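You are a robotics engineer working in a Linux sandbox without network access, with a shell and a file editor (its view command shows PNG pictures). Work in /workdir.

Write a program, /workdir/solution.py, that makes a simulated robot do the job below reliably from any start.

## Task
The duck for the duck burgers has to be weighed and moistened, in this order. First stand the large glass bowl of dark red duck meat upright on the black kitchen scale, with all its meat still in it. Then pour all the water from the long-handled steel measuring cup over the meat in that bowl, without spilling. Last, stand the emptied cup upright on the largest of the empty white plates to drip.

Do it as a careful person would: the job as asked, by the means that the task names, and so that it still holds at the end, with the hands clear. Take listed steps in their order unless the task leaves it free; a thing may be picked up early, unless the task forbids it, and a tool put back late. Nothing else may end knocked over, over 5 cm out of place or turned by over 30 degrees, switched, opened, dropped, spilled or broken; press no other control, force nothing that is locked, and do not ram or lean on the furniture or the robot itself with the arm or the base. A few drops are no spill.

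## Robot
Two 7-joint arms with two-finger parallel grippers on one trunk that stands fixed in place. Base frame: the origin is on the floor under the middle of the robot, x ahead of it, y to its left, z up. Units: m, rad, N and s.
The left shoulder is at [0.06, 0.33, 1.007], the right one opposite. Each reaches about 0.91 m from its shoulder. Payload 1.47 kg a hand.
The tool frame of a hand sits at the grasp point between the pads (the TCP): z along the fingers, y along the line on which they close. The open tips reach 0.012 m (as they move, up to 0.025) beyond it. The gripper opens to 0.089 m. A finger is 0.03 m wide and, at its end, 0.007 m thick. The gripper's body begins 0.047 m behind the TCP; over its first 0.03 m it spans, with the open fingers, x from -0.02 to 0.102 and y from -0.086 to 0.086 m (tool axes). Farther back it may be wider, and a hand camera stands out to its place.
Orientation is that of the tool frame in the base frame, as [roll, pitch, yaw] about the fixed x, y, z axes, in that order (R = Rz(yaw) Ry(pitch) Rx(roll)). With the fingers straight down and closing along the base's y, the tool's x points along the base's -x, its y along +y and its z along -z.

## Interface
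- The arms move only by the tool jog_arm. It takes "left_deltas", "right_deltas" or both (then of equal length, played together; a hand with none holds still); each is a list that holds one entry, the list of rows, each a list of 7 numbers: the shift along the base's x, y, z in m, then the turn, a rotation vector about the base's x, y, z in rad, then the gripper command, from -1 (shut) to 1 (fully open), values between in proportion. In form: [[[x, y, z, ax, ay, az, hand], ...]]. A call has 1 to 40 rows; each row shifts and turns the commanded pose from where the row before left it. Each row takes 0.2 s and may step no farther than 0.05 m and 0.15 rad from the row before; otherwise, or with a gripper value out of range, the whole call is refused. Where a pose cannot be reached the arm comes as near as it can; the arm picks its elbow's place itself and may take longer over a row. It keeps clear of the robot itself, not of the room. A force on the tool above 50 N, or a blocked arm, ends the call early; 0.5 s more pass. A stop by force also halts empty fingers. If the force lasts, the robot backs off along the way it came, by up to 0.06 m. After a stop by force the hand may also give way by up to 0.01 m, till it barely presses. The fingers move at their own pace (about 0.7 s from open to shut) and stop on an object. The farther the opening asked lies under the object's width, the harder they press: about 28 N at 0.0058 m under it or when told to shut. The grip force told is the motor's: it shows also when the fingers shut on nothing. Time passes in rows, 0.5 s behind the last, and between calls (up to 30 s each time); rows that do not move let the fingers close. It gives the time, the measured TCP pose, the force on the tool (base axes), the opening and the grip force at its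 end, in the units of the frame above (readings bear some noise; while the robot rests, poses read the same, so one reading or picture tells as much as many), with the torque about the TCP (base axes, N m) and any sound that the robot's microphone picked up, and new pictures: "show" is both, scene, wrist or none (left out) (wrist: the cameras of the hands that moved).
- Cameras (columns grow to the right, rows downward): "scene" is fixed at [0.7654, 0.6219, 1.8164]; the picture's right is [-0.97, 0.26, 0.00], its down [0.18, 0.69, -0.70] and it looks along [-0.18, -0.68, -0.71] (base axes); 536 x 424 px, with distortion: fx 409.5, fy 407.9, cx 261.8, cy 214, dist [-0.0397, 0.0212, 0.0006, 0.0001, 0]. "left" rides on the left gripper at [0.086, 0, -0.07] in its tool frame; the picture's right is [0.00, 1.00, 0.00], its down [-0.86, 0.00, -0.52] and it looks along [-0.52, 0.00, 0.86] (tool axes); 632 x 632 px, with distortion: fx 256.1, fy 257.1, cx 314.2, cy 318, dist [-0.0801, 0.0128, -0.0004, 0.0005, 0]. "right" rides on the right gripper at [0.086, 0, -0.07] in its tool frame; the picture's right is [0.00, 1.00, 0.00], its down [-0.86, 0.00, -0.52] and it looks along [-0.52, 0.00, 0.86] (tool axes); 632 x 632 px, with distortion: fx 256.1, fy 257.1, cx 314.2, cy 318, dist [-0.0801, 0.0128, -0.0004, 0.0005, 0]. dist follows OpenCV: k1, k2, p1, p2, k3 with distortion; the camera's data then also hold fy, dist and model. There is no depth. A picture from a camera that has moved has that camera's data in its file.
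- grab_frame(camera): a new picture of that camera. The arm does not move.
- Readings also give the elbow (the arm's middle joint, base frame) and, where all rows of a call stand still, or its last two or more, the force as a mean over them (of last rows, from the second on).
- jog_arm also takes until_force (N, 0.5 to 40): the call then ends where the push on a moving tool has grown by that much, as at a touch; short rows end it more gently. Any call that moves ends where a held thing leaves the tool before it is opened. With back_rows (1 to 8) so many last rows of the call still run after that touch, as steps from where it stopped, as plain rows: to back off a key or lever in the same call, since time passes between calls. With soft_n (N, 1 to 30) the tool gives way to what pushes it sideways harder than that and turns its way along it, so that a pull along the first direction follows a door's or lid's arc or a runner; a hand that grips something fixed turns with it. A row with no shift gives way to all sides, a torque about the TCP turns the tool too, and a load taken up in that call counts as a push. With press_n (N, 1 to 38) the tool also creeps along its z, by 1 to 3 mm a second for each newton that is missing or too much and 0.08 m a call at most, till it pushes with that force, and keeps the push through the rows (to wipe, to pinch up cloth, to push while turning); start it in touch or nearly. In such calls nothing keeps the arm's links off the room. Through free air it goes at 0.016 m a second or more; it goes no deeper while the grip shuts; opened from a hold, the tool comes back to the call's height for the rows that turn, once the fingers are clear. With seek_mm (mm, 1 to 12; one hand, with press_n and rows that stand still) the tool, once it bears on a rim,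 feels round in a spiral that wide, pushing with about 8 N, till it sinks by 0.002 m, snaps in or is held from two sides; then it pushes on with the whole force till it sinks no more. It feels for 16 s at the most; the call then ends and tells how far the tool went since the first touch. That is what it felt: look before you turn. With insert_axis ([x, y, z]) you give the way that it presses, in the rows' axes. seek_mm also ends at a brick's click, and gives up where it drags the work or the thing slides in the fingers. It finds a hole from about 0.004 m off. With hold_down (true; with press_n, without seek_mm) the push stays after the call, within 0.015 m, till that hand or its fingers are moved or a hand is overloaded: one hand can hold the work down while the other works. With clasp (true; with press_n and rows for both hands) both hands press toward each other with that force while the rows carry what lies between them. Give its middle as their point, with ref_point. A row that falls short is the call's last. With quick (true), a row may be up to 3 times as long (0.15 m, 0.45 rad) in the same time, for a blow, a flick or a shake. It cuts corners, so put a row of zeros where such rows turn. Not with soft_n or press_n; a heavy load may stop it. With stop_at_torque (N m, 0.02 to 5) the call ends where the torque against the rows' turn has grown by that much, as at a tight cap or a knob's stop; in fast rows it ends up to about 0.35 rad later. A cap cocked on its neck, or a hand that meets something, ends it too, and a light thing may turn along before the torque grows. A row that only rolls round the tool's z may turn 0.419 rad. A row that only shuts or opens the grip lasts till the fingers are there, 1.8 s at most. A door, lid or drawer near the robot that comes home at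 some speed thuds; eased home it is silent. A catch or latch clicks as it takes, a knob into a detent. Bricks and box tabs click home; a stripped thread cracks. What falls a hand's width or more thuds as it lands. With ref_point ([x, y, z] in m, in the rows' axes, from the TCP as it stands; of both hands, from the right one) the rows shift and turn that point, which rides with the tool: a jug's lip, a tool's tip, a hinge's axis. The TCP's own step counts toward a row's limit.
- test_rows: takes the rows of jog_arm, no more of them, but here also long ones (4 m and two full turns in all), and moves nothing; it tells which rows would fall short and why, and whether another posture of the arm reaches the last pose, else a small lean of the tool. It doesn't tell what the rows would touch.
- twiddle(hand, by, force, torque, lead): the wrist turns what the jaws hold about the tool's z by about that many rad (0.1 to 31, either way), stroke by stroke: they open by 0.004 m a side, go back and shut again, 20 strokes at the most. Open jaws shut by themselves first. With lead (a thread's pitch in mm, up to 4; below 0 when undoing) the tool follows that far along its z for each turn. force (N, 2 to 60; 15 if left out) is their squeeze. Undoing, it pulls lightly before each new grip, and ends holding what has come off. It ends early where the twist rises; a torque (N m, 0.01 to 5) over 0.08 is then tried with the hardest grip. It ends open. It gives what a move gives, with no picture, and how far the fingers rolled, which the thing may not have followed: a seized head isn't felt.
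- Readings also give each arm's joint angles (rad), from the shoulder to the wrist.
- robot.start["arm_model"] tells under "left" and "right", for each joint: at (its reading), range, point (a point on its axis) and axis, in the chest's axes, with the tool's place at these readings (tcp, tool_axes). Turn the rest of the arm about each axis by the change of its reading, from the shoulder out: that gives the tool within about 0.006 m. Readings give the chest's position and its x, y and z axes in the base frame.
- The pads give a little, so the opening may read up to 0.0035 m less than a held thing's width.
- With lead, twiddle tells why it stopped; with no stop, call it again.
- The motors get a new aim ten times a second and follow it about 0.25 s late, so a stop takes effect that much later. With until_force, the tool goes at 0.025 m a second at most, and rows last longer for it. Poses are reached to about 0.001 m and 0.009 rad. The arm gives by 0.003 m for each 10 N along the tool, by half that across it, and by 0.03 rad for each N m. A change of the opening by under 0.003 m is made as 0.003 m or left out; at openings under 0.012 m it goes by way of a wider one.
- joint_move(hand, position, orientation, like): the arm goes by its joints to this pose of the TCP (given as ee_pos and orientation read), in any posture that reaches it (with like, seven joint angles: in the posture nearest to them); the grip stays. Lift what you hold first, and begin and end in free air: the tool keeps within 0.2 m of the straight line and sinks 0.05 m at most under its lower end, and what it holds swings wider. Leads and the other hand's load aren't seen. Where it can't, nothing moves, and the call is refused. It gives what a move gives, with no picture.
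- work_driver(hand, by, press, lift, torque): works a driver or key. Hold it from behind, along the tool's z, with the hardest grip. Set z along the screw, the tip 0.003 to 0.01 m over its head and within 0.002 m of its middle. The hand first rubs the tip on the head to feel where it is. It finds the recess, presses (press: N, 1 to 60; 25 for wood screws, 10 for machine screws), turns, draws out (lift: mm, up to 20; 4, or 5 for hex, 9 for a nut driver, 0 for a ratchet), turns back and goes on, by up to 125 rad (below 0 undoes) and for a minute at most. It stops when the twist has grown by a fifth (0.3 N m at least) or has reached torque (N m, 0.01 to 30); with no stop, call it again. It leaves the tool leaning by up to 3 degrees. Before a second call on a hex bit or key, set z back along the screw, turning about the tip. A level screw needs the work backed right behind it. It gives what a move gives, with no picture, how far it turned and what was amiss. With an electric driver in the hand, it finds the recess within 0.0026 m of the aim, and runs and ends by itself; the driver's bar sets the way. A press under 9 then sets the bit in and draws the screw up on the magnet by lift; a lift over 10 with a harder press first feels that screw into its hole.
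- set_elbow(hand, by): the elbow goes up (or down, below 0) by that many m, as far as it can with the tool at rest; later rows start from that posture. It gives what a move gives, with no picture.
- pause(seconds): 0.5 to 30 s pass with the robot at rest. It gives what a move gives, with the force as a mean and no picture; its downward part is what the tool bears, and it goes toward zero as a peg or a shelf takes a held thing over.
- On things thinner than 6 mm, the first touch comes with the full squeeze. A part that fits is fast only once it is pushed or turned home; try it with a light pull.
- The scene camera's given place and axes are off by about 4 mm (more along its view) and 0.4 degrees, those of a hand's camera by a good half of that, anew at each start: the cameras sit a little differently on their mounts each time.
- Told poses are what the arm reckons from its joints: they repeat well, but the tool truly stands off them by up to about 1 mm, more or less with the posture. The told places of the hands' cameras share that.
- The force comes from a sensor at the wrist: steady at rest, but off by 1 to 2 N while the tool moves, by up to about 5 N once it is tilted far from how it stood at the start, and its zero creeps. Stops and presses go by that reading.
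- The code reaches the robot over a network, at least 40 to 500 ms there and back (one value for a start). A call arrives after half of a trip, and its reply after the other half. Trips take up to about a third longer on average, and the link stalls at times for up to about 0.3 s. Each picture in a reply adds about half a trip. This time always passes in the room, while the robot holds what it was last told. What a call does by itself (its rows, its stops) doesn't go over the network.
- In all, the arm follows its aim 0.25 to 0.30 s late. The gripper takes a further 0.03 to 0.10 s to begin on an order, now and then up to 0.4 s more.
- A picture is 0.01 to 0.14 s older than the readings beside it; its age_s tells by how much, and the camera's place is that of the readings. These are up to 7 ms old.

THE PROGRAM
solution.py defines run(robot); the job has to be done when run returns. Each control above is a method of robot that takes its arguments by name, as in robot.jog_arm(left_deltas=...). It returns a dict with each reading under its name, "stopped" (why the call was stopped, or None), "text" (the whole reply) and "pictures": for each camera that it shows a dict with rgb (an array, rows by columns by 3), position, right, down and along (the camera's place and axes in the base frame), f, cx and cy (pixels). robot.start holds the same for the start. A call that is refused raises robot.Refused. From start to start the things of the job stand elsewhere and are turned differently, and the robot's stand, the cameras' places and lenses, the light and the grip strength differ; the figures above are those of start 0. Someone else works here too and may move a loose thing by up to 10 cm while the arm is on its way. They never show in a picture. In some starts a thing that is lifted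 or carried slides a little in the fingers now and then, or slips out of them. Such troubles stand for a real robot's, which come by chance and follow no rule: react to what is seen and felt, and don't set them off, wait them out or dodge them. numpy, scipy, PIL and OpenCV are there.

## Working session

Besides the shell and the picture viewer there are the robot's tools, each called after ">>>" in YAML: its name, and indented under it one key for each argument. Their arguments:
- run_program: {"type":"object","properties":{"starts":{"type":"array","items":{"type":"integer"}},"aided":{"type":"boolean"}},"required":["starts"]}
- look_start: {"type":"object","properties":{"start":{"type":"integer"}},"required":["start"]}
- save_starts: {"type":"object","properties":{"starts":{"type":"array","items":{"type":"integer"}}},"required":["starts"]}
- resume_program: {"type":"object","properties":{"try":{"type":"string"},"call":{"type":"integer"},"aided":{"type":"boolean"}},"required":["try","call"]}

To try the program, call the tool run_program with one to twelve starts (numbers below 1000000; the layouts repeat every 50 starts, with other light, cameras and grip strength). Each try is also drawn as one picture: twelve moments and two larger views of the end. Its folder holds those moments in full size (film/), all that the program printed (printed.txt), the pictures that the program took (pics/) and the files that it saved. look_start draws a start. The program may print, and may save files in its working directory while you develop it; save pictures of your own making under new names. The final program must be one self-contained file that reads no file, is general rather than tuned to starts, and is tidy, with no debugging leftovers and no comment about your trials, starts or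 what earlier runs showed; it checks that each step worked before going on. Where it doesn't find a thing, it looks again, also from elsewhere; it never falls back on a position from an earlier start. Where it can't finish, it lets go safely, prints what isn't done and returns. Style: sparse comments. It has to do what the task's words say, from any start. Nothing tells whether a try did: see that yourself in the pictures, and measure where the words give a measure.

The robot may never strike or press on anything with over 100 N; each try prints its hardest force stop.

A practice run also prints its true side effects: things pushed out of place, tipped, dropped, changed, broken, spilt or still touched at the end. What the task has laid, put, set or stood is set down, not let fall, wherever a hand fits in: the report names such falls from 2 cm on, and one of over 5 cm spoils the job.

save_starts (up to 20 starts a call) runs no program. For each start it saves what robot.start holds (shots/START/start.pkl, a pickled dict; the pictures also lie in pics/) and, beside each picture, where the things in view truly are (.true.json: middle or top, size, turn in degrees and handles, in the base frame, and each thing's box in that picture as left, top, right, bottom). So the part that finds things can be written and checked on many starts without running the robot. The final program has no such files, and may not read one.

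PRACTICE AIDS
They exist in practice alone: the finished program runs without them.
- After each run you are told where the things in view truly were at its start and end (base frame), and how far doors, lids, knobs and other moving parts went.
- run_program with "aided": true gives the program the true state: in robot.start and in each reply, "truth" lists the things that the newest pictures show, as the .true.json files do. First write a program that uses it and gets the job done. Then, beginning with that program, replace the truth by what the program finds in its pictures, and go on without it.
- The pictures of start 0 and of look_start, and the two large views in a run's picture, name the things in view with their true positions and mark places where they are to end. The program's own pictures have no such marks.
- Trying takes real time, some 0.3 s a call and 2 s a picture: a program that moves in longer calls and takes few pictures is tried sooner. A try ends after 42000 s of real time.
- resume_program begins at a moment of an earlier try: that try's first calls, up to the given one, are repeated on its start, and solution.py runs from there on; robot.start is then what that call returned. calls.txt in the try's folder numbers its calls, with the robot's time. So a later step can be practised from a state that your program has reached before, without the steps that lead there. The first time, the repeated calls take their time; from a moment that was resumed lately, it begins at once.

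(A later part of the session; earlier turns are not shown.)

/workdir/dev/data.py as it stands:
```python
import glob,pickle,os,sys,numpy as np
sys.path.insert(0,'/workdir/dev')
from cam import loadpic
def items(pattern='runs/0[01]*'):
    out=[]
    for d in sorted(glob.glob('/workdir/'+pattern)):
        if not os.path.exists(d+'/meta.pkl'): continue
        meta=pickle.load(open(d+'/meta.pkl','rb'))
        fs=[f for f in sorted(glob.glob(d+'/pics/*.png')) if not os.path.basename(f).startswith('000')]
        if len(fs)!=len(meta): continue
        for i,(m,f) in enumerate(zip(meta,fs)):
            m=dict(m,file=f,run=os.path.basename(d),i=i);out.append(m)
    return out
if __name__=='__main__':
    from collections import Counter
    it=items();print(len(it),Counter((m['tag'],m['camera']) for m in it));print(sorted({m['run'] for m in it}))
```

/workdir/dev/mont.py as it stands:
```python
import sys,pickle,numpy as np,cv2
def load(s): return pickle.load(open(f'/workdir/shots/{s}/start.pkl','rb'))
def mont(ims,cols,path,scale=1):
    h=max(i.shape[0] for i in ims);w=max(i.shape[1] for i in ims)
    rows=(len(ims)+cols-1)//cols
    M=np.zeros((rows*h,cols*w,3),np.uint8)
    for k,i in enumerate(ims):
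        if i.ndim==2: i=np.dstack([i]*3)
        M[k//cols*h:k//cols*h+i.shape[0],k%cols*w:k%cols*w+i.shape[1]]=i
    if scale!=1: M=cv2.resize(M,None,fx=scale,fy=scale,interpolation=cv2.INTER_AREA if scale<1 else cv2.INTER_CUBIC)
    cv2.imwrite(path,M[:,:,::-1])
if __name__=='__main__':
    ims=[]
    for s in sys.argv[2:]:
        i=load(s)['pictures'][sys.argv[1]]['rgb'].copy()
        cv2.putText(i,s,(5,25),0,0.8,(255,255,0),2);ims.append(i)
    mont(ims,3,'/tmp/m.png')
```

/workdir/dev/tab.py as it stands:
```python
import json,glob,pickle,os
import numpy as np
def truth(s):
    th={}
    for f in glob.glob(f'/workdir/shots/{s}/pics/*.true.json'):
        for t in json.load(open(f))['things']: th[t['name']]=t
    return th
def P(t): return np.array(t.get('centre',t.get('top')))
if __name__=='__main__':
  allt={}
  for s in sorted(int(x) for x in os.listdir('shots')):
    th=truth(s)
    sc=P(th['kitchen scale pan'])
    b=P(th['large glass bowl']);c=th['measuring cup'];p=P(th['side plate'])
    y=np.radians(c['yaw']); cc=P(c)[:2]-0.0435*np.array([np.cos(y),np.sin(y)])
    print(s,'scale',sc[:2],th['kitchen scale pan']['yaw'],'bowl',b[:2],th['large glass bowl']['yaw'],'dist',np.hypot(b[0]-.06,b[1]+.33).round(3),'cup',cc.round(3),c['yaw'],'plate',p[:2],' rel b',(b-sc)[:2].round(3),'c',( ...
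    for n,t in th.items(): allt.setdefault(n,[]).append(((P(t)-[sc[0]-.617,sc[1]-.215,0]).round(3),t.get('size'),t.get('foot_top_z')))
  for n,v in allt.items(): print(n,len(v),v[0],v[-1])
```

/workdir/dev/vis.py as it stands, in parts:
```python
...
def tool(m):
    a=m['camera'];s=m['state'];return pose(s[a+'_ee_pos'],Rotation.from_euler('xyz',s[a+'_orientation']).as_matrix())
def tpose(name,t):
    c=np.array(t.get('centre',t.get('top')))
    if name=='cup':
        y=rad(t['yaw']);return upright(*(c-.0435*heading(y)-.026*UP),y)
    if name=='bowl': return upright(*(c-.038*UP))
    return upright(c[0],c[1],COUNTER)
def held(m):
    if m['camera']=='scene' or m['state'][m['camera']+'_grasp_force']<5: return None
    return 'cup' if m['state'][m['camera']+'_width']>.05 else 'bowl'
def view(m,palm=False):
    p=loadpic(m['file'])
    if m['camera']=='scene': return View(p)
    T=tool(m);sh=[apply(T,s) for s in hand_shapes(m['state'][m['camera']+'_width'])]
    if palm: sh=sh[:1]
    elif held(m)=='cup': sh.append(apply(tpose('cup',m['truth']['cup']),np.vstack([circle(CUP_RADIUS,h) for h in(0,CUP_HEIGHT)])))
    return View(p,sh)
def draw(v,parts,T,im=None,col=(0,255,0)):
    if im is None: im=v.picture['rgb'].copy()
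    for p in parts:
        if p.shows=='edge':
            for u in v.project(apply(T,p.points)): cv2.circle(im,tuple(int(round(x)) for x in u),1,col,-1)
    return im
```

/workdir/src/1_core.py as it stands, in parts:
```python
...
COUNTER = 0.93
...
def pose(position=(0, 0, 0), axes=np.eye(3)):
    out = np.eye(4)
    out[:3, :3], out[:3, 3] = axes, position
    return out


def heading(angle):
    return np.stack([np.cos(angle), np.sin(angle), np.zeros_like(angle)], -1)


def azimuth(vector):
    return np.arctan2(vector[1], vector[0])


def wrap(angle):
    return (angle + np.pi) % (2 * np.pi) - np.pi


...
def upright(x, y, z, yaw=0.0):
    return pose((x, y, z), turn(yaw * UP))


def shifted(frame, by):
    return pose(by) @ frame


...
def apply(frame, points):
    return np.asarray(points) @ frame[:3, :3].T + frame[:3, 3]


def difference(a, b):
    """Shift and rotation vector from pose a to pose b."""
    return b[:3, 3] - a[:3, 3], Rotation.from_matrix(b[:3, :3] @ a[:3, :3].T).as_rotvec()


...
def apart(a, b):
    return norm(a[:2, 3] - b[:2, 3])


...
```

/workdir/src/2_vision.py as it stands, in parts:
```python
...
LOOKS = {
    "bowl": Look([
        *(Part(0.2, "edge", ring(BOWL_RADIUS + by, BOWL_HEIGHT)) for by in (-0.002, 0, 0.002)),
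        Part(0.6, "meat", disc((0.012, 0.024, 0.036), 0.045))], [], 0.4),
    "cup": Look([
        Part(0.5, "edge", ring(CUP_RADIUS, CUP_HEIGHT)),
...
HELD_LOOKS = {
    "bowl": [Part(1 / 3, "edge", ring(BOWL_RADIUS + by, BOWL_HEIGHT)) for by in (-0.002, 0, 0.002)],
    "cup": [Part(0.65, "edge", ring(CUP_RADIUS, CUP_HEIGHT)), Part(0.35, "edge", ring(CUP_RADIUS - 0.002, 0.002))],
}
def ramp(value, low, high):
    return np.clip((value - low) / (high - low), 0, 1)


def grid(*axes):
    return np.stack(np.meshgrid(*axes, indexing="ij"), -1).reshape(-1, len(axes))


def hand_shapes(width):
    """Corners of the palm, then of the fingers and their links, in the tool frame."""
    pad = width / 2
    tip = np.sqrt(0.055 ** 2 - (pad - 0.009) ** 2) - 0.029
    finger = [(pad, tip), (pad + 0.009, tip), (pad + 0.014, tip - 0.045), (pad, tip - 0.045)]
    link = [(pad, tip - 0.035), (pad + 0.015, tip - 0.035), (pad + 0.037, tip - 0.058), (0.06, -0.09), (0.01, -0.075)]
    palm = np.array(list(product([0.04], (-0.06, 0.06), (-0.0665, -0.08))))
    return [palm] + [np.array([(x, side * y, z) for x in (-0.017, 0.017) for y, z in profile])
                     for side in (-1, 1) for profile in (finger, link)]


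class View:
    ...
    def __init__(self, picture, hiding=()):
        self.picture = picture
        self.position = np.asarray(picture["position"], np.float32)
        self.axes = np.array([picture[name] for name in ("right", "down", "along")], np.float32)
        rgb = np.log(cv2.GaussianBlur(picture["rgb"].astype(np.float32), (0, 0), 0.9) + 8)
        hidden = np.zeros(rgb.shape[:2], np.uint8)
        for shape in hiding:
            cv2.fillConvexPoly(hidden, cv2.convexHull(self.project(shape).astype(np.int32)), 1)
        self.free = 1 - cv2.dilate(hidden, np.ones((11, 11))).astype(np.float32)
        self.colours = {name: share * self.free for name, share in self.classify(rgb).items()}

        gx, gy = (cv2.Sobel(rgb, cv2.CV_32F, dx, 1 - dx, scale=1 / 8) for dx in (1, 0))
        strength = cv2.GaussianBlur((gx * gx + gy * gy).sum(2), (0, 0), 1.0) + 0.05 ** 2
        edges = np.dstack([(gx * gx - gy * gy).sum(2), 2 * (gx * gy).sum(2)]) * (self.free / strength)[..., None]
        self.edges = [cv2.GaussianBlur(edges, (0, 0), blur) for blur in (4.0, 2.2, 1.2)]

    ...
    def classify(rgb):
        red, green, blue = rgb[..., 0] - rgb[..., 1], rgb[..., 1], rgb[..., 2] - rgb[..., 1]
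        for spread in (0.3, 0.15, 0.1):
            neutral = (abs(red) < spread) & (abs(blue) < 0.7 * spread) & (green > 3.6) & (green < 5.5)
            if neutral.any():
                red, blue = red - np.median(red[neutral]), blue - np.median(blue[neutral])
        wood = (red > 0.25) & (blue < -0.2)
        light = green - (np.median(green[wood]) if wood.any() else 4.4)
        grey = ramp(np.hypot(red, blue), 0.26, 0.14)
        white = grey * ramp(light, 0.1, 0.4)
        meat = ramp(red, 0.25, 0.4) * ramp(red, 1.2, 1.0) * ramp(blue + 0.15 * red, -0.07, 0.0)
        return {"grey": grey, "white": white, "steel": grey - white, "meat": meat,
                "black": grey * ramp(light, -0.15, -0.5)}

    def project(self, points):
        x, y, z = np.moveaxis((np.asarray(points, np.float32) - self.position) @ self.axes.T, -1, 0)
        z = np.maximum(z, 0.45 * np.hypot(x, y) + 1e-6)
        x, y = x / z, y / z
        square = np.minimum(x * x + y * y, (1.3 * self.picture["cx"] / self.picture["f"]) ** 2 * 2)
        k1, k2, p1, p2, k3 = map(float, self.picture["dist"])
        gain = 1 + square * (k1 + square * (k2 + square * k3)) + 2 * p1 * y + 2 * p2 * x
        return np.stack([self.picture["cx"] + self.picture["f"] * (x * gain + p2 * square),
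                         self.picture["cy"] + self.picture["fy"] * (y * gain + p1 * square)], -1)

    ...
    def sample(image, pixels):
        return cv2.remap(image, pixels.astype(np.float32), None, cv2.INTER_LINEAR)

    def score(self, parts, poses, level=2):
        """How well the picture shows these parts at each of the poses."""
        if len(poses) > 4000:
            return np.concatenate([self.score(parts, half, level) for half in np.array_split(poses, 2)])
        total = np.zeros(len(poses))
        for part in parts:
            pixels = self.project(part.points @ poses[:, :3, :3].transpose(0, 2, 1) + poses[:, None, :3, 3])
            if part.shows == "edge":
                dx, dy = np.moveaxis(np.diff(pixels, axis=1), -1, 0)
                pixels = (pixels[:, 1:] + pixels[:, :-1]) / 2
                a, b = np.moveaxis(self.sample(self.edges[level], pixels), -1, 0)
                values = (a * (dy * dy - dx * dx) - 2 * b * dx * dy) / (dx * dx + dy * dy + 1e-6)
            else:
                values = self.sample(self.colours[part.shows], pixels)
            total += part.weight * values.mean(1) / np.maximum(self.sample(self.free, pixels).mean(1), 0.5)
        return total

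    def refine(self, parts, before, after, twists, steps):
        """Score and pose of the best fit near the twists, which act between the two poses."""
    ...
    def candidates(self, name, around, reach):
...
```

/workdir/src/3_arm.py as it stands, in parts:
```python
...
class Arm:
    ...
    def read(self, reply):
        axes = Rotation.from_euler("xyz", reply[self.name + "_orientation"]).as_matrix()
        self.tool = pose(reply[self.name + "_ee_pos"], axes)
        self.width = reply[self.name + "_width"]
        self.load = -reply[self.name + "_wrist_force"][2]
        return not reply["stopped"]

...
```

View /tmp/m.png

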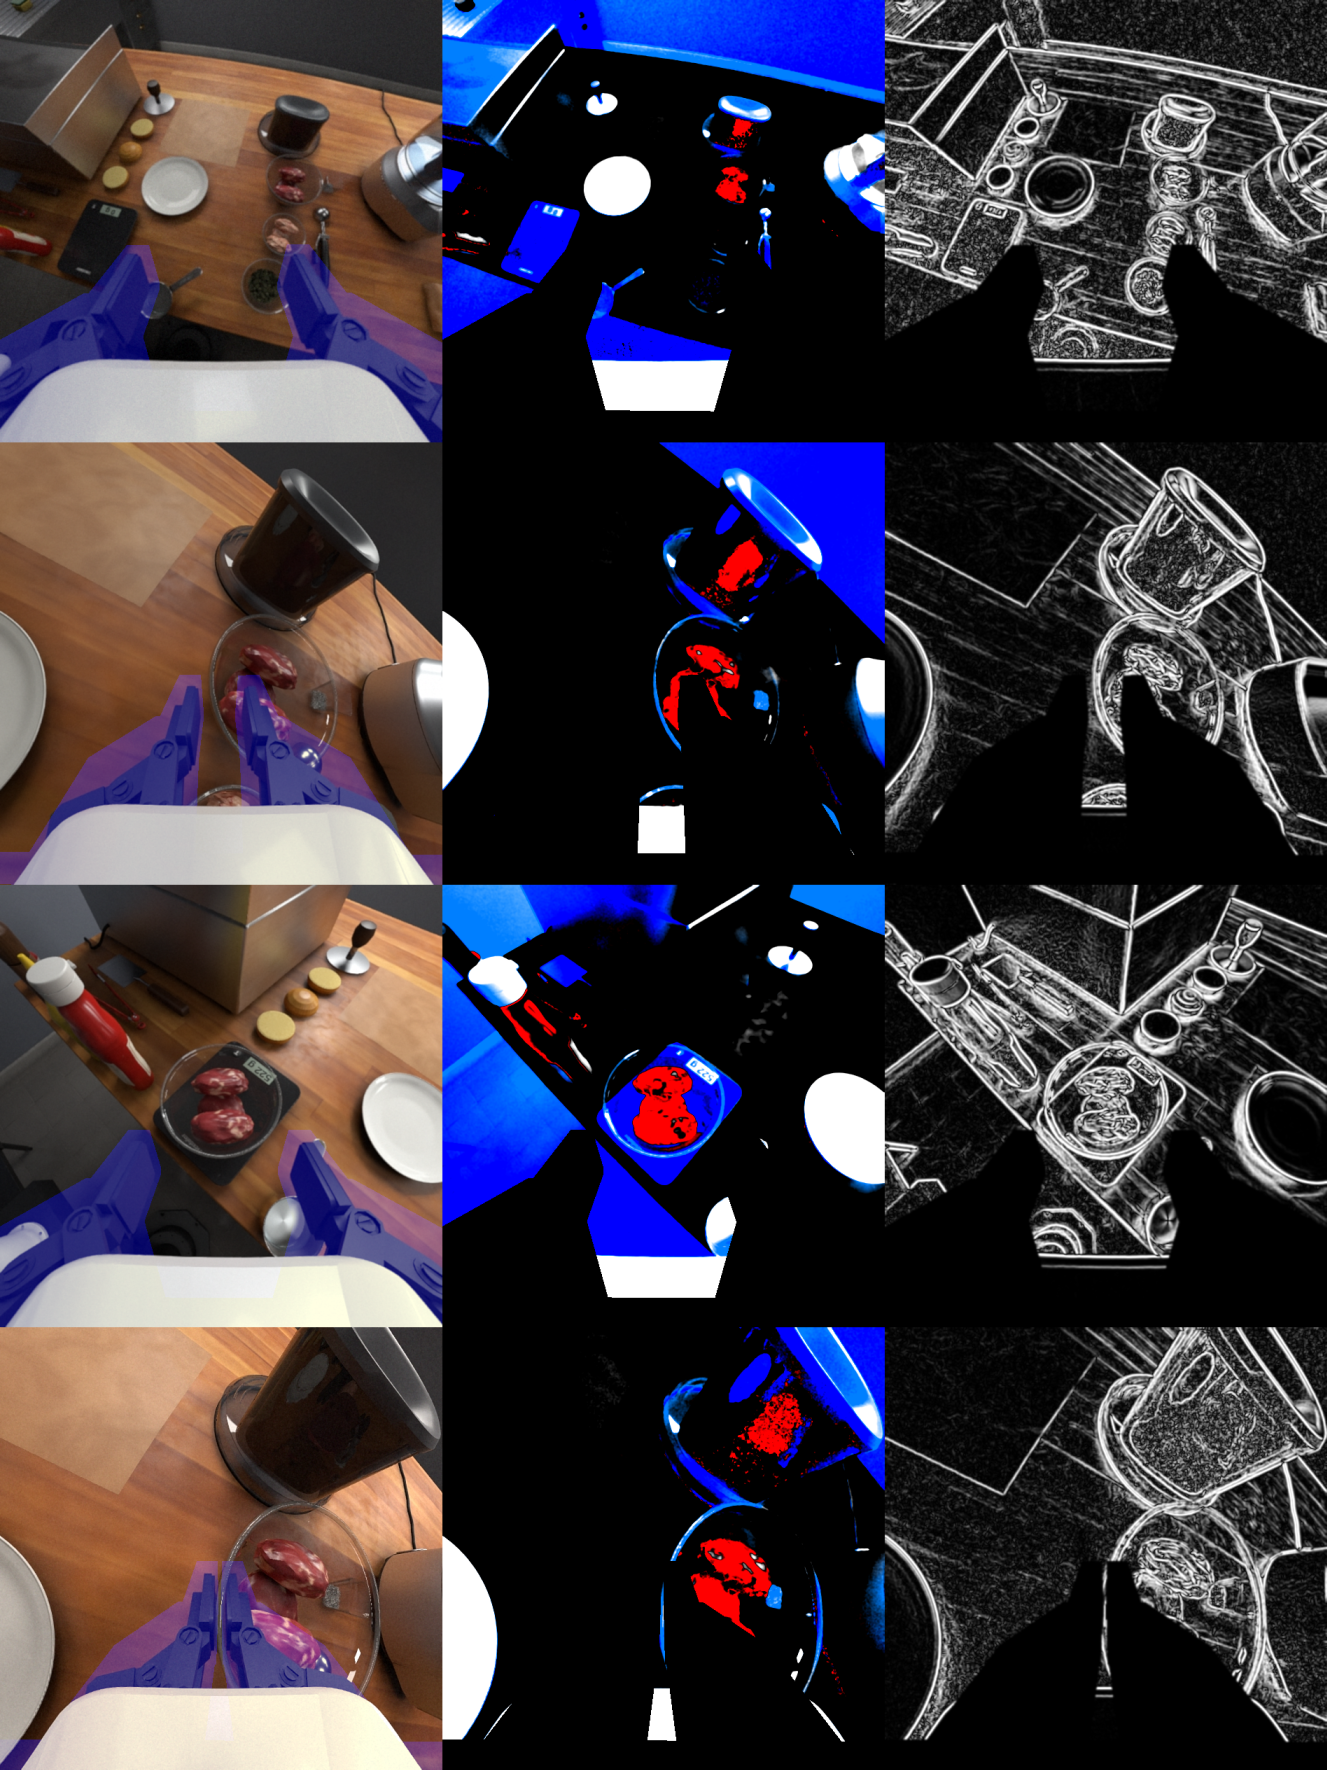

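```bash
cd /workdir && python3 - <<'E'
s=open('src/2_vision.py').read()
s=s.replace("palm = np.array(list(product([0.04], (-0.06, 0.06), (-0.0665, -0.08))))","palm = grid([0.03], (-0.055, 0, 0.055), (-0.047, -0.08))")
s=s.replace("** 2) - 0.029","** 2) - 0.031").replace("for x in (-0.017, 0.017)","for x in (-0.015, 0.015)").replace("np.ones((11, 11))","np.ones((9, 9))")
s=s.replace("(pad + 0.009, tip), (pad + 0.014, tip - 0.045)","(pad + 0.007, tip), (pad + 0.011, tip - 0.045)").replace("(pad + 0.015, tip - 0.035), (pad + 0.037, tip - 0.058)","(pad + 0.012, tip - 0.038), (pad + 0.032, tip - 0.06)")
s=s.replace("* ramp(blue + 0.15 * red, -0.07, 0.0)\n","* ramp(blue + 0.15 * red, -0.07, 0.0)\n        meat *= ramp(light + red, -0.85, -0.6)\n")
s=s.replace("""        square = np.minimum(x * x + y * y, (1.3 * self.picture["cx"] / self.picture["f"]) ** 2 * 2)
""","""        square = x * x + y * y
""")
open('src/2_vision.py','w').write(s)
E
cat > dev/ev1.py <<'E'
exec(open('/workdir/dev/vis.py').read())
from multiprocessing import Pool
def one(m):
    v=view(m);o=[]
    for n in LOOKS:
        T=tpose(n,m['truth'][n]);t=time.time()
        c=sorted(v.candidates(n,upright(.7,0,COUNTER),.6),key=lambda f:-f[0])
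        good=[f for f in c if apart(f[1],T)<.02];bad=[f for f in c if apart(f[1],T)>=.02]
        e=(good[0][1][:2,3]-T[:2,3])*1000 if good else [np.nan]*2
        o.append((n,good[0][0] if good else -1,bad[0][0] if bad else 0,*e,np.degrees(wrap(azimuth(good[0][1][:3,0])-azimuth(T[:3,0]))) if good else 0,time.time()-t,bad[0][1][:2,3].round(2) if bad else None))
    return m['run'],o
if __name__=='__main__':
    it=[m for m in items() if m['i']==int(sys.argv[1])]
    for r,o in Pool(2).map(one,it): print(r,*[f"|{a[0]} {a[1]:.2f}/{a[2]:.2f} e{a[3]:.0f},{a[4]:.0f} y{a[5]:.0f}" for a in o],round(sum(a[6] for a in o),1))
E
python3 dev/ev1.py 0; python3 dev/ev1.py 2
```

```text
008_start1 |bowl 0.78/0.31 e6,2 y0 |cup 0.93/0.57 e-3,4 y2 |plate 0.86/0.31 e1,7 y0 |scale 0.88/0.54 e-1,9 y0 1.8
008_start2 |bowl 0.86/0.32 e-4,-1 y0 |cup 1.01/0.56 e-1,2 y-1 |plate 0.94/0.29 e-0,1 y0 |scale 0.90/0.57 e0,3 y-0 1.8
008_start4 |bowl 0.85/0.32 e0,-2 y0 |cup -1.00/0.58 enan,nan y0 |plate 0.88/0.25 e2,3 y0 |scale 0.89/0.49 e1,9 y0 1.8
008_start8 |bowl 0.79/0.27 e7,-4 y0 |cup 0.96/0.55 e4,3 y1 |plate 0.80/0.21 e11,4 y0 |scale 0.86/0.68 e8,8 y-0 2.1
009_start10 |bowl 0.73/0.26 e-0,-3 y0 |cup 0.93/0.65 e-1,-2 y-1 |plate 0.87/0.20 e2,-5 y0 |scale 0.88/0.68 e2,-1 y-0 2.1
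009_start11 |bowl 0.76/0.30 e-4,5 y0 |cup 1.00/0.61 e-0,5 y-3 |plate 0.88/0.22 e2,4 y0 |scale 0.87/0.71 e1,7 y-0 2.1
009_start12 |bowl 0.73/0.30 e-8,3 y0 |cup 0.97/0.61 e-2,1 y-3 |plate 0.93/0.22 e-1,-1 y0 |scale 0.86/0.70 e0,-3 y0 1.8
009_start5 |bowl 0.84/0.31 e2,-3 y0 |cup 0.99/0.57 e-1,-2 y2 |plate 0.96/0.28 e0,-2 y0 |scale 0.87/0.49 e1,-3 y-0 1.5
009_start6 |bowl 0.78/0.27 e-4,2 y0 |cup 0.96/0.63 e-4,0 y-1 |plate 0.90/0.21 e-2,1 y0 |scale 0.88/0.57 e-4,4 y-0 1.8
009_start7 |bowl 0.70/0.27 e-6,4 y0 |cup 1.02/0.61 e-1,1 y-2 |plate 0.90/0.22 e1,-1 y0 |scale 0.87/0.65 e1,1 y0 2.0
009_start8 |bowl 0.79/0.27 e7,-4 y0 |cup 0.96/0.55 e4,3 y1 |plate 0.80/0.21 e11,4 y0 |scale 0.86/0.68 e8,8 y-0 2.1
009_start9 |bowl 0.78/0.27 e-1,-0 y0 |cup 0.98/0.61 e1,1 y2 |plate 0.90/0.21 e3,1 y0 |scale 0.89/0.69 e3,2 y0 2.0
010_start13 |bowl 0.77/0.27 e-6,-3 y0 |cup 0.94/0.61 e-1,1 y-3 |plate 0.93/0.27 e0,-2 y0 |scale 0.87/0.66 e1,-1 y-0 1.8
010_start14 |bowl 0.78/0.28 e3,4 y0 |cup 0.98/0.63 e1,2 y-1 |plate 0.88/0.21 e3,3 y0 |scale 0.87/0.66 e0,4 y0 1.8
010_start15 |bowl 0.76/0.28 e-3,2 y0 |cup 0.98/0.61 e-1,-0 y1 |plate 0.94/0.21 e2,0 y0 |scale 0.86/0.68 e4,-1 y-0 1.8
010_start16 |bowl 0.73/0.26 e-6,-1 y0 |cup 0.96/0.60 e-1,1 y2 |plate 0.90/0.22 e1,1 y0 |scale 0.85/0.71 e1,4 y-1 1.5
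010_start18 |bowl 0.70/0.26 e-11,7 y0 |cup 1.02/0.66 e-6,0 y1 |plate 0.97/0.24 e-5,1 y0 |scale 0.89/0.66 e-3,1 y0 1.4
010_start19 |bowl 0.75/0.26 e-4,0 y0 |cup 0.93/0.67 e-1,1 y1 |plate 0.89/0.22 e0,1 y0 |scale 0.87/0.71 e-1,3 y-0 1.3
010_start7 |bowl 0.70/0.30 e-6,4 y0 |cup 1.02/0.61 e-1,1 y-2 |plate 0.90/0.21 e2,-1 y0 |scale 0.86/0.70 e2,1 y-0 1.8
010_start8 |bowl 0.77/0.27 e6,-4 y0 |cup 0.95/0.55 e3,2 y2 |plate 0.81/0.22 e11,3 y0 |scale 0.86/0.69 e8,7 y-0 1.8
008_start1 |bowl 0.97/0.33 e0,11 y0 |cup -1.00/0.66 enan,nan y0 |plate 0.90/0.37 e-2,18 y0 |scale 0.79/0.34 e-6,19 y0 1.8
008_start2 |bowl 0.91/0.28 e1,10 y0 |cup 0.90/0.54 e0,7 y-0 |plate 0.93/0.50 e-1,6 y0 |scale 0.80/0.29 e-4,6 y0 1.8
008_start4 |bowl 0.98/0.24 e-10,-5 y0 |cup 0.81/0.65 e-6,-6 y0 |plate 0.94/0.33 e-6,-7 y0 |scale 0.80/0.33 e-7,-8 y-1 1.8
008_start8 |bowl 0.90/0.26 e-7,-1 y0 |cup 0.77/0.58 e-6,2 y-2 |plate 0.88/0.31 e-4,2 y0 |scale 0.76/0.34 e-7,5 y-1 1.5
009_start10 |bowl 0.89/0.34 e1,-4 y0 |cup 0.66/0.54 e1,-2 y-0 |plate 0.96/0.29 e-2,-2 y0 |scale 0.74/0.34 e-3,-5 y-0 1.8
009_start11 |bowl 0.93/0.27 e-3,6 y0 |cup 0.88/0.67 e-1,4 y0 |plate 0.91/0.34 e-2,6 y0 |scale 0.76/0.30 e-5,4 y1 1.8
009_start12 |bowl 0.91/0.27 e1,-5 y0 |cup 0.93/0.60 e2,-5 y1 |plate 0.93/0.31 e-2,-5 y0 |scale 0.78/0.68 e-4,-7 y1 1.8
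009_start5 |bowl 0.98/0.30 e0,-3 y0 |cup 0.89/0.68 e-0,-3 y-1 |plate 0.95/0.32 e-2,-2 y0 |scale 0.79/0.31 e-4,-3 y0 1.8
009_start6 |bowl 0.88/0.23 e4,-4 y0 |cup -1.00/0.67 enan,nan y0 |plate 0.98/0.24 e2,-5 y0 |scale 0.72/0.27 e6,-12 y1 1.7
009_start7 |bowl 0.69/0.33 e-4,-5 y0 |cup 0.76/0.62 e-1,-0 y-1 |plate 0.94/0.38 e-0,1 y0 |scale 0.78/0.44 e-2,-3 y-1 1.8
009_start8 |bowl 0.90/0.26 e-7,-1 y0 |cup 0.77/0.58 e-6,2 y-2 |plate 0.88/0.31 e-4,2 y0 |scale 0.76/0.34 e-7,5 y-1 1.8
009_start9 |bowl 0.92/0.35 e4,-8 y0 |cup 0.79/0.53 e2,-6 y0 |plate 0.94/0.29 e2,-3 y0 |scale 0.79/0.35 e1,-6 y-0 1.8
010_start13 |bowl 0.82/0.30 e2,-5 y0 |cup 0.96/0.68 e1,-4 y-1 |plate 0.93/0.41 e1,-6 y0 |scale 0.90/0.23 e-1,-5 y0 1.8
010_start14 |bowl 0.98/0.31 e-3,-3 y0 |cup 0.84/0.67 e-3,-3 y0 |plate 0.94/0.31 e-2,-3 y0 |scale 0.76/0.30 e-5,-4 y-0 1.6
010_start15 |bowl 0.97/0.29 e6,4 y0 |cup 0.91/0.63 e6,4 y1 |plate 0.95/0.30 e6,5 y0 |scale 0.83/0.55 e3,5 y0 1.7
010_start16 |bowl 0.97/0.28 e2,3 y0 |cup 0.75/0.57 e5,2 y1 |plate 0.93/0.34 e4,4 y0 |scale 0.73/0.32 e2,5 y-0 1.8
010_start18 |bowl 0.85/0.34 e-7,0 y0 |cup -1.00/0.58 enan,nan y0 |plate 0.92/0.39 e-7,10 y0 |scale 0.78/0.36 e-7,11 y-0 1.8
010_start19 |bowl 0.87/0.28 e7,0 y0 |cup 0.73/0.63 e1,2 y1 |plate 0.90/0.23 e3,3 y0 |scale 0.65/0.33 e0,3 y-0 1.8
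010_start7 |bowl 0.69/0.33 e-4,-5 y0 |cup 0.76/0.62 e-1,-0 y-1 |plate 0.94/0.38 e-0,1 y0 |scale 0.78/0.44 e-2,-3 y-1 1.6
010_start8 |bowl 0.90/0.26 e-7,-1 y0 |cup 0.77/0.58 e-6,2 y-2 |plate 0.88/0.31 e-4,2 y0 |scale 0.76/0.33 e-7,5 y-1 1.7
```

```bash
cd /workdir && cat > dev/ev2.py <<'E'
exec(open('/workdir/dev/vis.py').read())
from multiprocessing import Pool
def label(it):
    cnt={};out=[]
    for m in it:
        if m['camera']=='scene' or m['tag'].startswith('_') or m['tag']=='survey': continue
        if m['tag'] in('pour','weigh') and not held(m): continue
        if m['tag']=='pour/inspect' and cnt.get((m['run'],'pour'),0)<3:
            for k in list(cnt):
                if k[0]==m['run'] and k[1].startswith('pour'): del cnt[k]
        k=(m['run'],m['tag']);cnt[k]=cnt.get(k,-1)+1;m['lab']=f"{m['tag']}{cnt[k]}";out.append(m)
    return out
WANT={'weigh/inspect0':['bowl'],'weigh/approach0':['bowl'],'weigh/approach1':['bowl'],'weigh0':['scale'],'weigh/set_down0':['scale'],'weigh/inspect1':['bowl','scale'],'pour/inspect0':['cup','plate','bowl'],'pour/approach0':['cup'],'pour/approach1':['cup'],'pour0':['bowl'],'pour1':['bowl'],'pour2':['bowl'],'pour3':['bowl'],'pour6':['plate'],'pour7':['plate'],'pour/set_down0':['plate'],'pour/inspect1':['cup','plate']}
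def one(m):
    v=view(m);o=[]
    for n in WANT[m['lab']]:
        T=tpose(n,m['truth'][n]);t=time.time()
        c=sorted(v.candidates(n,shifted(T,[.013,-.009,0]),.12),key=lambda f:-f[0])
        good=[f for f in c if apart(f[1],T)<.012];bad=[f for f in c if apart(f[1],T)>=.012]
        e=(good[0][1][:3,3]-T[:3,3])*1000 if good else np.full(3,np.nan);h=azimuth(tool(m)[:3,2])
        o.append(((m['lab'],n),m['run'],good[0][0] if good else -1,bad[0][0] if bad else 0,e@heading(h),e@heading(h+np.pi/2),np.degrees(wrap(azimuth(good[0][1][:3,0])-azimuth(T[:3,0]))) if good else 0,time.time()-t,m['i']))
    return o
if __name__=='__main__':
    it=[m for m in label(items()) if m['lab'] in WANT and m['run']!='009_start7' and (len(sys.argv)<2 or m['lab'] in sys.argv[1:])]
    R={}
    for o in Pool(2).map(one,it):
        for a in o: R.setdefault(a[0],[]).append(a[1:])
    for k,v in R.items():
        A=np.array([a[1:] for a in v]);ok=A[:,0]>A[:,1]
        print(k,len(v),'good',np.percentile(A[ok,0],[0,20,50]).round(2),'bad max %.2f'%A[:,1].max(),'fwd %.1f±%.1f lat %.1f±%.1f (max %.1f) yawmax %.0f t%.1f'%(A[ok,2].mean(),A[ok,2].std(),A[ok,3].mean(),A[ok,3].std(),np.hypot(A[ok,2],A[ok,3]).max(),abs(A[ok,4]).max(),A[:,5].mean()),[(a[0],a[-1],round(a[1],2),round(a[2],2)) for a,g in zip(v,ok) if not g][:4],(~ok).sum())
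E
python3 dev/ev2.py | sed 's/np.float64//g'
```

```text
('weigh/inspect0', 'bowl') 19 good [0.81 0.84 0.85] bad max 0.25 fwd 1.2±2.2 lat -1.0±1.6 (max 6.9) yawmax 0 t0.1 [] 0
('weigh/approach0', 'bowl') 19 good [0.64 0.72 0.75] bad max 0.25 fwd 1.4±2.4 lat -1.2±2.7 (max 7.1) yawmax 0 t0.1 [] 0
('weigh/approach1', 'bowl') 19 good [0.64 0.67 0.71] bad max 0.19 fwd 2.6±2.9 lat -0.3±1.9 (max 8.5) yawmax 0 t0.2 [] 0
('weigh0', 'scale') 18 good [0.39 0.41 0.42] bad max 0.57 fwd -1.7±2.9 lat -0.8±2.6 (max 8.7) yawmax 89 t0.6 [('008_start1', 7, -1, (0.41)), ('008_start2', 7, -1, (0.57)), ('008_start4', 7, -1, (0.41)), ('009_start11', 7, -1, (0.36))] 12
('weigh/set_down0', 'scale') 18 good [0.41 0.44 0.47] bad max 0.62 fwd 2.8±2.0 lat -1.5±1.7 (max 8.6) yawmax 1 t0.6 [('008_start2', 10, -1, (0.62)), ('009_start10', 10, -1, (0.38)), ('009_start6', 10, (0.46), (0.46)), ('009_start8', 10, (0.45), (0.49))] 8
('weigh/inspect1', 'bowl') 18 good [0.86 0.9  0.93] bad max 0.23 fwd 1.8±3.4 lat -1.3±2.1 (max 11.8) yawmax 0 t0.1 [('008_start1', 11, -1, (0.0)), ('008_start2', 11, -1, (0.0)), ('008_start4', 11, -1, (0.0))] 3
('weigh/inspect1', 'scale') 18 good [0.63 0.64 0.66] bad max 0.61 fwd 1.8±2.5 lat -0.1±1.2 (max 7.2) yawmax 1 t0.5 [('008_start1', 11, -1, (0.01)), ('008_start2', 11, -1, (0.02)), ('008_start4', 11, -1, (0.07))] 3
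('pour/inspect0', 'cup') 20 good [0.95 0.98 1.01] bad max 0.57 fwd 0.0±2.6 lat 0.3±1.4 (max 5.6) yawmax 3 t0.4 [] 0
('pour/inspect0', 'plate') 20 good [0.77 0.83 0.88] bad max 0.72 fwd 0.6±2.6 lat -0.5±1.3 (max 6.0) yawmax 0 t0.0 [('009_start10', 12, -1, (0.72)), ('009_start8', 12, -1, (0.7)), ('009_start8', 19, -1, (0.7)), ('010_start8', 12, -1, (0.7))] 4
('pour/inspect0', 'bowl') 20 good [0.74 0.79 0.82] bad max 0.35 fwd 2.5±4.3 lat -1.5±2.5 (max 11.0) yawmax 0 t0.1 [] 0
('pour/approach0', 'cup') 20 good [0.89 0.94 0.98] bad max 0.56 fwd -0.2±1.9 lat -0.3±1.1 (max 4.3) yawmax 2 t0.4 [] 0
('pour/approach1', 'cup') 20 good [0.73 0.75 0.82] bad max 0.53 fwd 0.7±1.9 lat -0.6±1.1 (max 3.4) yawmax 177 t0.5 [] 0
('pour0', 'bowl') 18 good [0.65 0.77 0.83] bad max 0.37 fwd 0.6±2.5 lat -2.6±3.3 (max 9.9) yawmax 0 t0.1 [('008_start1', 16, -1, (0.13)), ('009_start11', 16, -1, (0.09)), ('009_start12', 16, -1, (0.03)), ('010_start14', 16, -1, (0.13))] 5
('pour1', 'bowl') 18 good [0.31 0.32 0.38] bad max 0.52 fwd 2.3±2.2 lat -0.1±2.8 (max 7.7) yawmax 0 t0.1 [('008_start2', 17, (0.3), (0.3)), ('009_start11', 18, -1, (0.43)), ('009_start12', 18, -1, (0.5)), ('009_start5', 17, -1, (0.47))] 9
('pour2', 'bowl') 18 good [0.6  0.72 0.81] bad max 0.58 fwd 0.1±1.7 lat -0.8±3.6 (max 6.9) yawmax 0 t0.2 [('008_start2', 20, -1, (0.58))] 1
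('pour3', 'bowl') 18 good [0.69 0.79 0.82] bad max 0.69 fwd 0.8±2.9 lat -0.7±3.2 (max 10.0) yawmax 0 t0.2 [('010_start7', 21, -1, (0.69))] 1
('pour6', 'plate') 18 good [0.64 0.78 0.94] bad max 0.30 fwd 0.5±2.6 lat -0.2±3.7 (max 10.0) yawmax 0 t0.1 [('010_start7', 24, -1, (0.3))] 1
('pour7', 'plate') 18 good [0.24 0.37 0.48] bad max 0.19 fwd 3.6±2.5 lat -0.5±1.4 (max 11.2) yawmax 0 t0.1 [('009_start6', 26, -1, (0.11)), ('010_start13', 25, (0.12), (0.16)), ('010_start18', 26, (0.09), (0.1))] 3
('pour/set_down0', 'plate') 18 good [0.55 0.67 0.76] bad max 0.24 fwd 2.5±2.0 lat 0.3±2.4 (max 8.9) yawmax 0 t0.1 [] 0
('pour/inspect1', 'cup') 18 good [0.8  0.89 0.95] bad max 0.54 fwd 0.2±1.9 lat -0.6±1.4 (max 4.4) yawmax 1 t0.4 [] 0
('pour/inspect1', 'plate') 18 good [0.69 0.76 0.83] bad max 0.28 fwd 0.4±2.5 lat 0.2±1.9 (max 9.3) yawmax 0 t0.1 [] 0
```

```bash
cd /workdir && python3 - <<'E'
s=open('src/2_vision.py').read()
s=s.replace("""            total += part.weight * values.mean(1) / np.maximum(self.sample(self.free, pixels).mean(1), 0.5)
""","""            seen = self.sample(self.free, pixels).mean(1)
            unseen = np.maximum(0.5 - seen, 0)
            total += part.weight * (values.mean(1) + unseen * (part.weight < 0)) / (seen + unseen)
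""")
s=s.rstrip('\n')+'''

    def follow(self, name, tool, grip):
        """Score and pose in the hand of a thing that may have slid or swung between the pads."""
        forward = np.cross((0, 1, 0), grip[:3, 2])
        forward /= norm(forward)
        pads = pose(axes=np.column_stack([forward, (0, 1, 0), np.cross(forward, (0, 1, 0))]))
        slides, swings = np.arange(-0.024, 0.0121, 0.003), rad(np.arange(-24, 25, 4))
        if name == "cup":
            twists, free = grid(np.arange(-0.015, 0.0151, 0.003), [0], slides, [0], swings, [0]), [0, 1, 2, 4]
        else:
            twists, free = grid([0], [0], slides, swings, swings, [0]), [1, 2, 3, 4]
        steps = np.diag([0.003] * 3 + [rad(4)] * 3)[free]
        score, thing = self.refine(HELD_LOOKS[name], tool @ pads, inv(pads) @ grip, twists, steps)
        return score, inv(tool) @ thing


'''
open('src/2_vision.py','w').write(s)
E
cat > dev/ev3.py <<'E'
exec(open('/workdir/dev/ev2.py').read().split("if __name__")[0])
def one(m):
    v=view(m,True);n=held(m);T=tool(m);t=time.time()
    sc,g=v.follow(n,T,m['grip']);W=T@g;tr=m['truth'][n]
    mid=[.0435,0,.026] if n=='cup' else [0,0,.038]
    e=(apply(W,mid)-tr['centre'])@T[:3,:3]*1000
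    sh,ro=difference(m['grip']@pose((0,0,.04)),g@pose((0,0,.04)))
    im=draw(v,HELD_LOOKS[n][1:2] if n=='bowl' else HELD_LOOKS[n],W);im=im[270:530,185:445] if n=='cup' else cv2.resize(im[60:560,66:566],(260,260),interpolation=cv2.INTER_AREA)
    im=im.copy();cv2.putText(im,f"{m['run'][1:]} {m['i']} {sc:.2f}",(2,14),0,.45,(255,255,0),1);cv2.putText(im,f"{norm(sh)*1000:.0f}mm {np.degrees(ro[1]):.0f}deg",(2,30),0,.45,(255,255,0),1)
    return m['lab'],m['run'],[sc,*e,np.degrees(np.arccos(W[2,2]))-(tr.get('tilt') or 0),norm(sh)*1000,np.degrees(ro[1]),time.time()-t],im
if __name__=='__main__':
    it=[];G=None
    for m in label(items()):
        if m['lab'].endswith('approach1'):
            n='bowl' if m['lab'][0]=='w' else 'cup';G=inv(tool(m))@tpose(n,m['truth'][n])
        if held(m): it.append(dict(m,grip=G))
    res=Pool(2).map(one,it);R={}
    for r in res: R.setdefault(r[0],[]).append(r[2])
    np.set_printoptions(precision=1,suppress=True,linewidth=200)
    for k,v in R.items():
        A=np.array(v);print(k,len(A),'score %.2f %.2f'%(A[:,0].min(),np.median(A[:,0])),'med',np.median(A[:,1:],0),'sd',A[:,1:-1].std(0))
    res.sort(key=lambda r:-abs(r[2][6])-r[2][5])
    mont([r[3] for r in res[:24]+res[len(res)//2:len(res)//2+6]],6,'/tmp/m.png')
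E
python3 dev/ev3.py
```

```text
weigh/lift0 20 score 0.61 0.69 med [ 0.7  0.9  1.5 -0.5  4.  -0.3  0.2] sd [3.3 2.8 3.4 1.5 2.9 2.2]
weigh0 19 score 0.58 0.63 med [ 1.3  1.6 -1.   0.   3.9 -1.6  0.2] sd [2.8 2.  2.4 1.3 1.7 2. ]
weigh/set_down0 19 score 0.58 0.62 med [ 1.5  1.2 -0.2  0.8  4.4 -1.5  0.2] sd [4.8 3.7 3.9 2.4 5.3 2.9]
pour/lift0 21 score 0.60 0.69 med [1.2 0.7 0.2 3.1 4.5 2.6 0.1] sd [2.6 1.  2.9 1.2 5.  2.2]
pour0 19 score 0.58 0.68 med [ 1.   0.9 -0.5  2.6  4.5  2.6  0.1] sd [2.7 1.3 2.7 1.4 5.2 2.3]
pour1 19 score 0.59 0.66 med [2.2 0.6 0.1 2.6 3.4 2.5 0.1] sd [2.8 1.5 2.6 1.8 5.2 2.3]
pour2 19 score 0.62 0.67 med [ 1.4  1.3 -0.1 -1.   4.1  1.4  0.1] sd [2.6 1.3 2.6 1.4 5.1 2.7]
pour3 19 score 0.53 0.62 med [ 1.   1.5  2.1 -2.2  4.4  3.6  0.1] sd [3.2 1.4 2.9 1.9 7.  3. ]
pour4 19 score 0.53 0.62 med [0.1 1.9 2.  0.8 5.5 0.1 0.1] sd [3.  1.7 2.7 1.9 6.6 2.1]
pour5 19 score 0.54 0.67 med [-2.5  1.6  4.5  0.1  8.1  0.1  0.1] sd [3.3 1.7 3.6 1.7 7.6 2.2]
pour6 19 score 0.59 0.69 med [-1.6  2.2  3.6  0.2  6.9  0.1  0.1] sd [3.  2.  2.7 1.7 6.2 2.3]
pour7 19 score 0.62 0.69 med [-1.8  2.3  3.4  0.2  5.4  1.3  0.1] sd [3.5 2.3 2.8 1.7 6.2 3.9]
pour/set_down0 19 score 0.62 0.69 med [-1.8  2.6  3.3  0.1  5.4  0.8  0.1] sd [3.4 2.3 2.5 1.4 6.7 3.6]
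```

View /tmp/m.png

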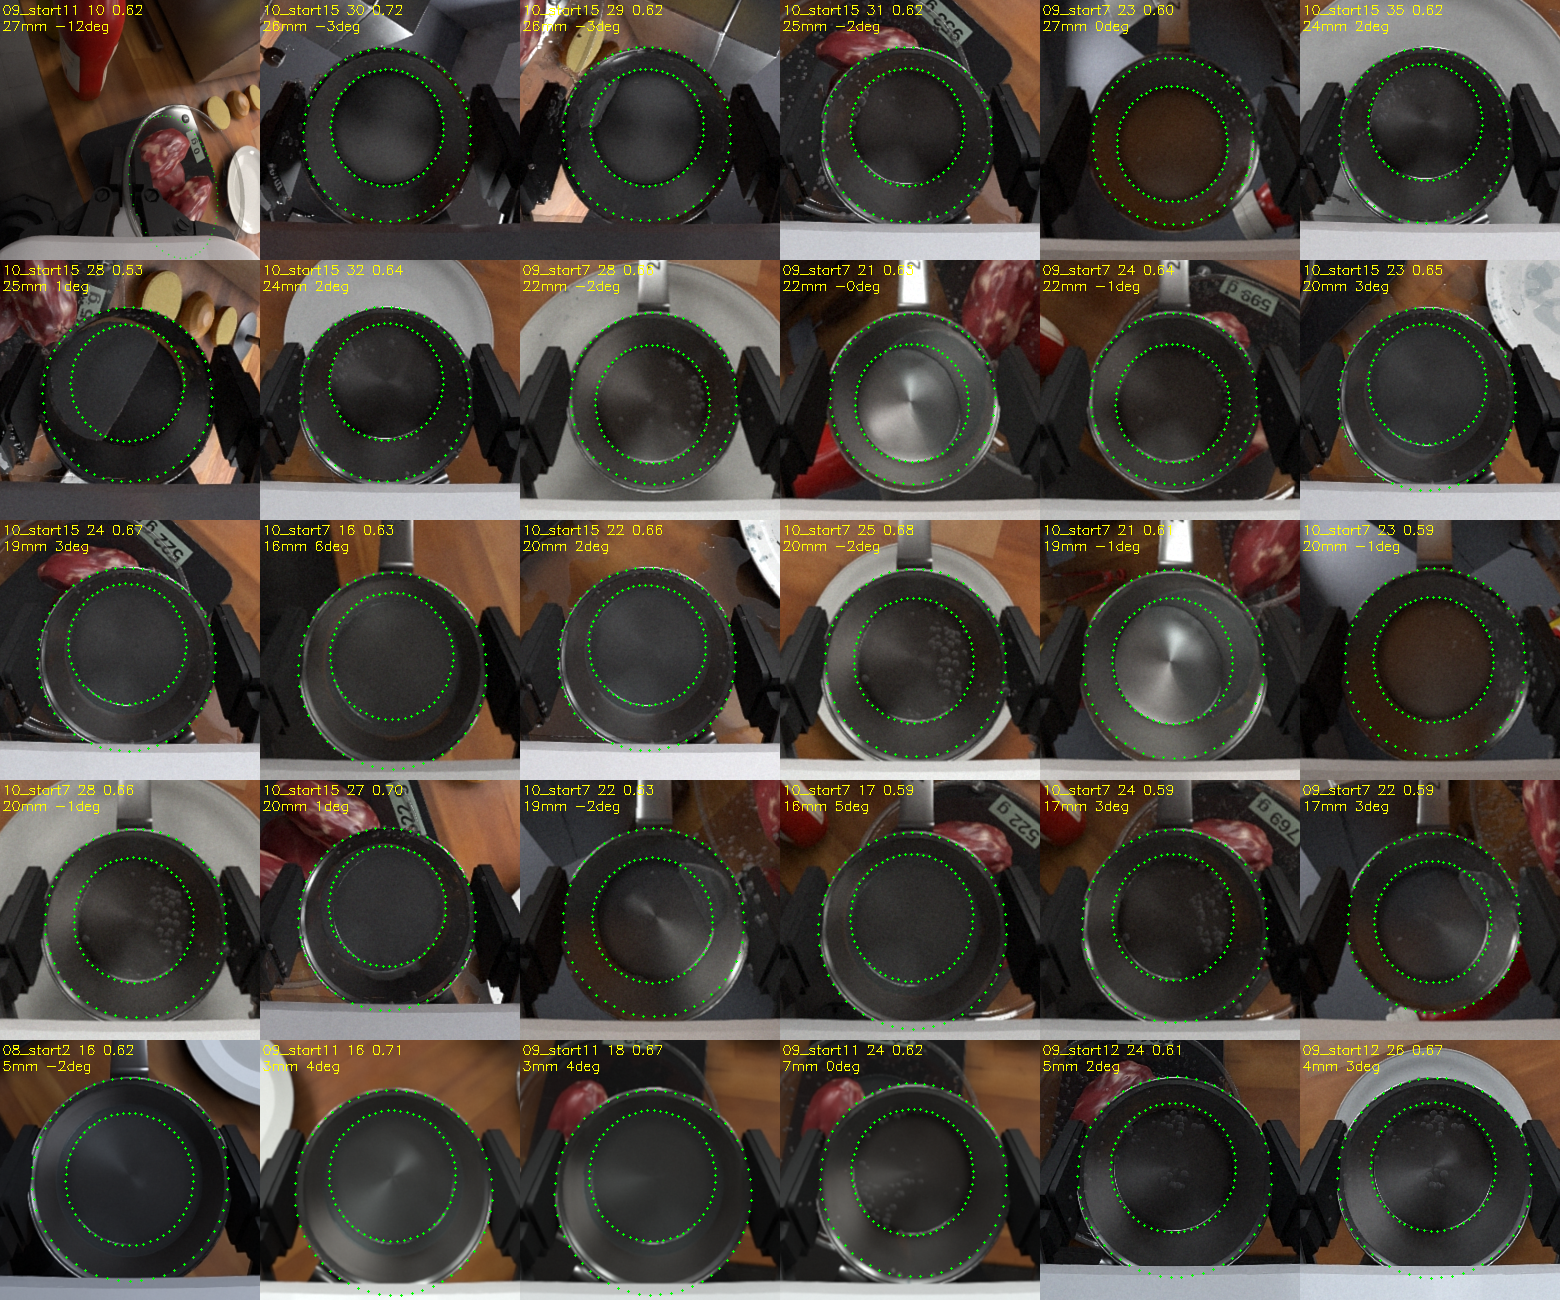

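```bash
cd /workdir && python3 - <<'E'
import sys,time,pickle;sys.path.insert(0,'/workdir/dev')
for f in('1_core','3_arm','4_plan'): exec(open(f'/workdir/src/{f}.py').read())
from tab import truth,P
seen={}
for s in range(50):
    th=truth(s)
    for n in th: seen.setdefault(n,[]).append((P(th[n])-P(th['kitchen scale pan']),th[n].get('size')))
for n,v in seen.items():
    A=np.array([a for a,_ in v]);print(n,len(v),A.min(0).round(3),A.max(0).round(3),v[0][1])
D=[]
for s in range(50):
    th=truth(s);pan=P(th['kitchen scale pan']);c=th['measuring cup'];cup=(P(c)-.0435*heading(rad(c['yaw'])))[:2]
    D.append((round(norm(cup-pan[:2]-[.018,-.465])-.06,3),round(norm(cup-pan[:2]-[.15,-.485])-.052,3),round(norm(cup-P(th['side plate'])[:2])-.099,3),round(pan[1]-.085-cup[1],3),s))
D=np.array(D)
for k,n in enumerate(('herb','fat','plate','scale')): print(n,[(int(r[4]),float(r[k])) for r in D[np.argsort(D[:,k])[:7]]])
E
```

```text
large glass bowl 50 [ 0.303 -0.484  0.02 ] [ 0.324 -0.423  0.02 ] [0.156, 0.152, 0.076]
kitchen scale pan 50 [0. 0. 0.] [0. 0. 0.] [0.146, 0.14]
measuring cup 50 [-0.072 -0.333  0.008] [ 0.066 -0.15   0.008] [0.165, 0.078, 0.052]
side plate 50 [ 0.164 -0.295 -0.012] [ 0.239 -0.155 -0.008] [0.117, 0.117]
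tomato ketchup bottle flip lid 49 [-0.052  0.175  0.182] [-0.052  0.175  0.182] None
tomato ketchup bottle 35 [-0.052  0.175  0.08 ] [-0.052  0.175  0.08 ] [0.082, 0.052, 0.195]
kitchen scale 29 [ 0.018  0.    -0.009] [ 0.018  0.    -0.009] [0.17, 0.22, 0.018]
kitchen scale tare button 4 [0.104 0.055 0.001] [0.104 0.055 0.001] None
half burger wrapper 14 [ 0.069 -1.029 -0.002] [ 0.075 -0.944 -0.001] None
mild mustard bottle 8 [-0.057  0.275  0.074] [-0.057  0.275  0.074] [0.062, 0.062, 0.185]
beef burger half 11 [ 0.072 -1.003  0.   ] [ 0.073 -0.968  0.   ] None
processor start key 4 [ 0.258 -0.864  0.096] [ 0.259 -0.864  0.096] None
processor pulse key 4 [ 0.276 -0.894  0.096] [ 0.277 -0.894  0.096] None
processor stop key 3 [ 0.294 -0.924  0.096] [ 0.295 -0.924  0.096] None
glass herb bowl 5 [ 0.018 -0.465  0.01 ] [ 0.018 -0.465  0.01 ] [0.124, 0.121, 0.055]
portion scoop 2 [ 0.162 -0.609 -0.006] [ 0.162 -0.609 -0.006] [0.052, 0.231, 0.026]
scoop thumb lever 2 [ 0.127 -0.583  0.001] [ 0.127 -0.583  0.001] None
herb [(25, 0.074), (13, 0.075), (36, 0.08), (21, 0.085), (47, 0.102), (24, 0.102), (43, 0.112)]
fat [(21, 0.149), (25, 0.163), (11, 0.168), (35, 0.173), (36, 0.174), (13, 0.175), (47, 0.182)]
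plate [(19, 0.061), (33, 0.082), (48, 0.082), (25, 0.086), (39, 0.09), (32, 0.092), (20, 0.093)]
scale [(16, 0.063), (40, 0.063), (19, 0.07), (22, 0.073), (41, 0.083), (34, 0.093), (27, 0.094)]
```

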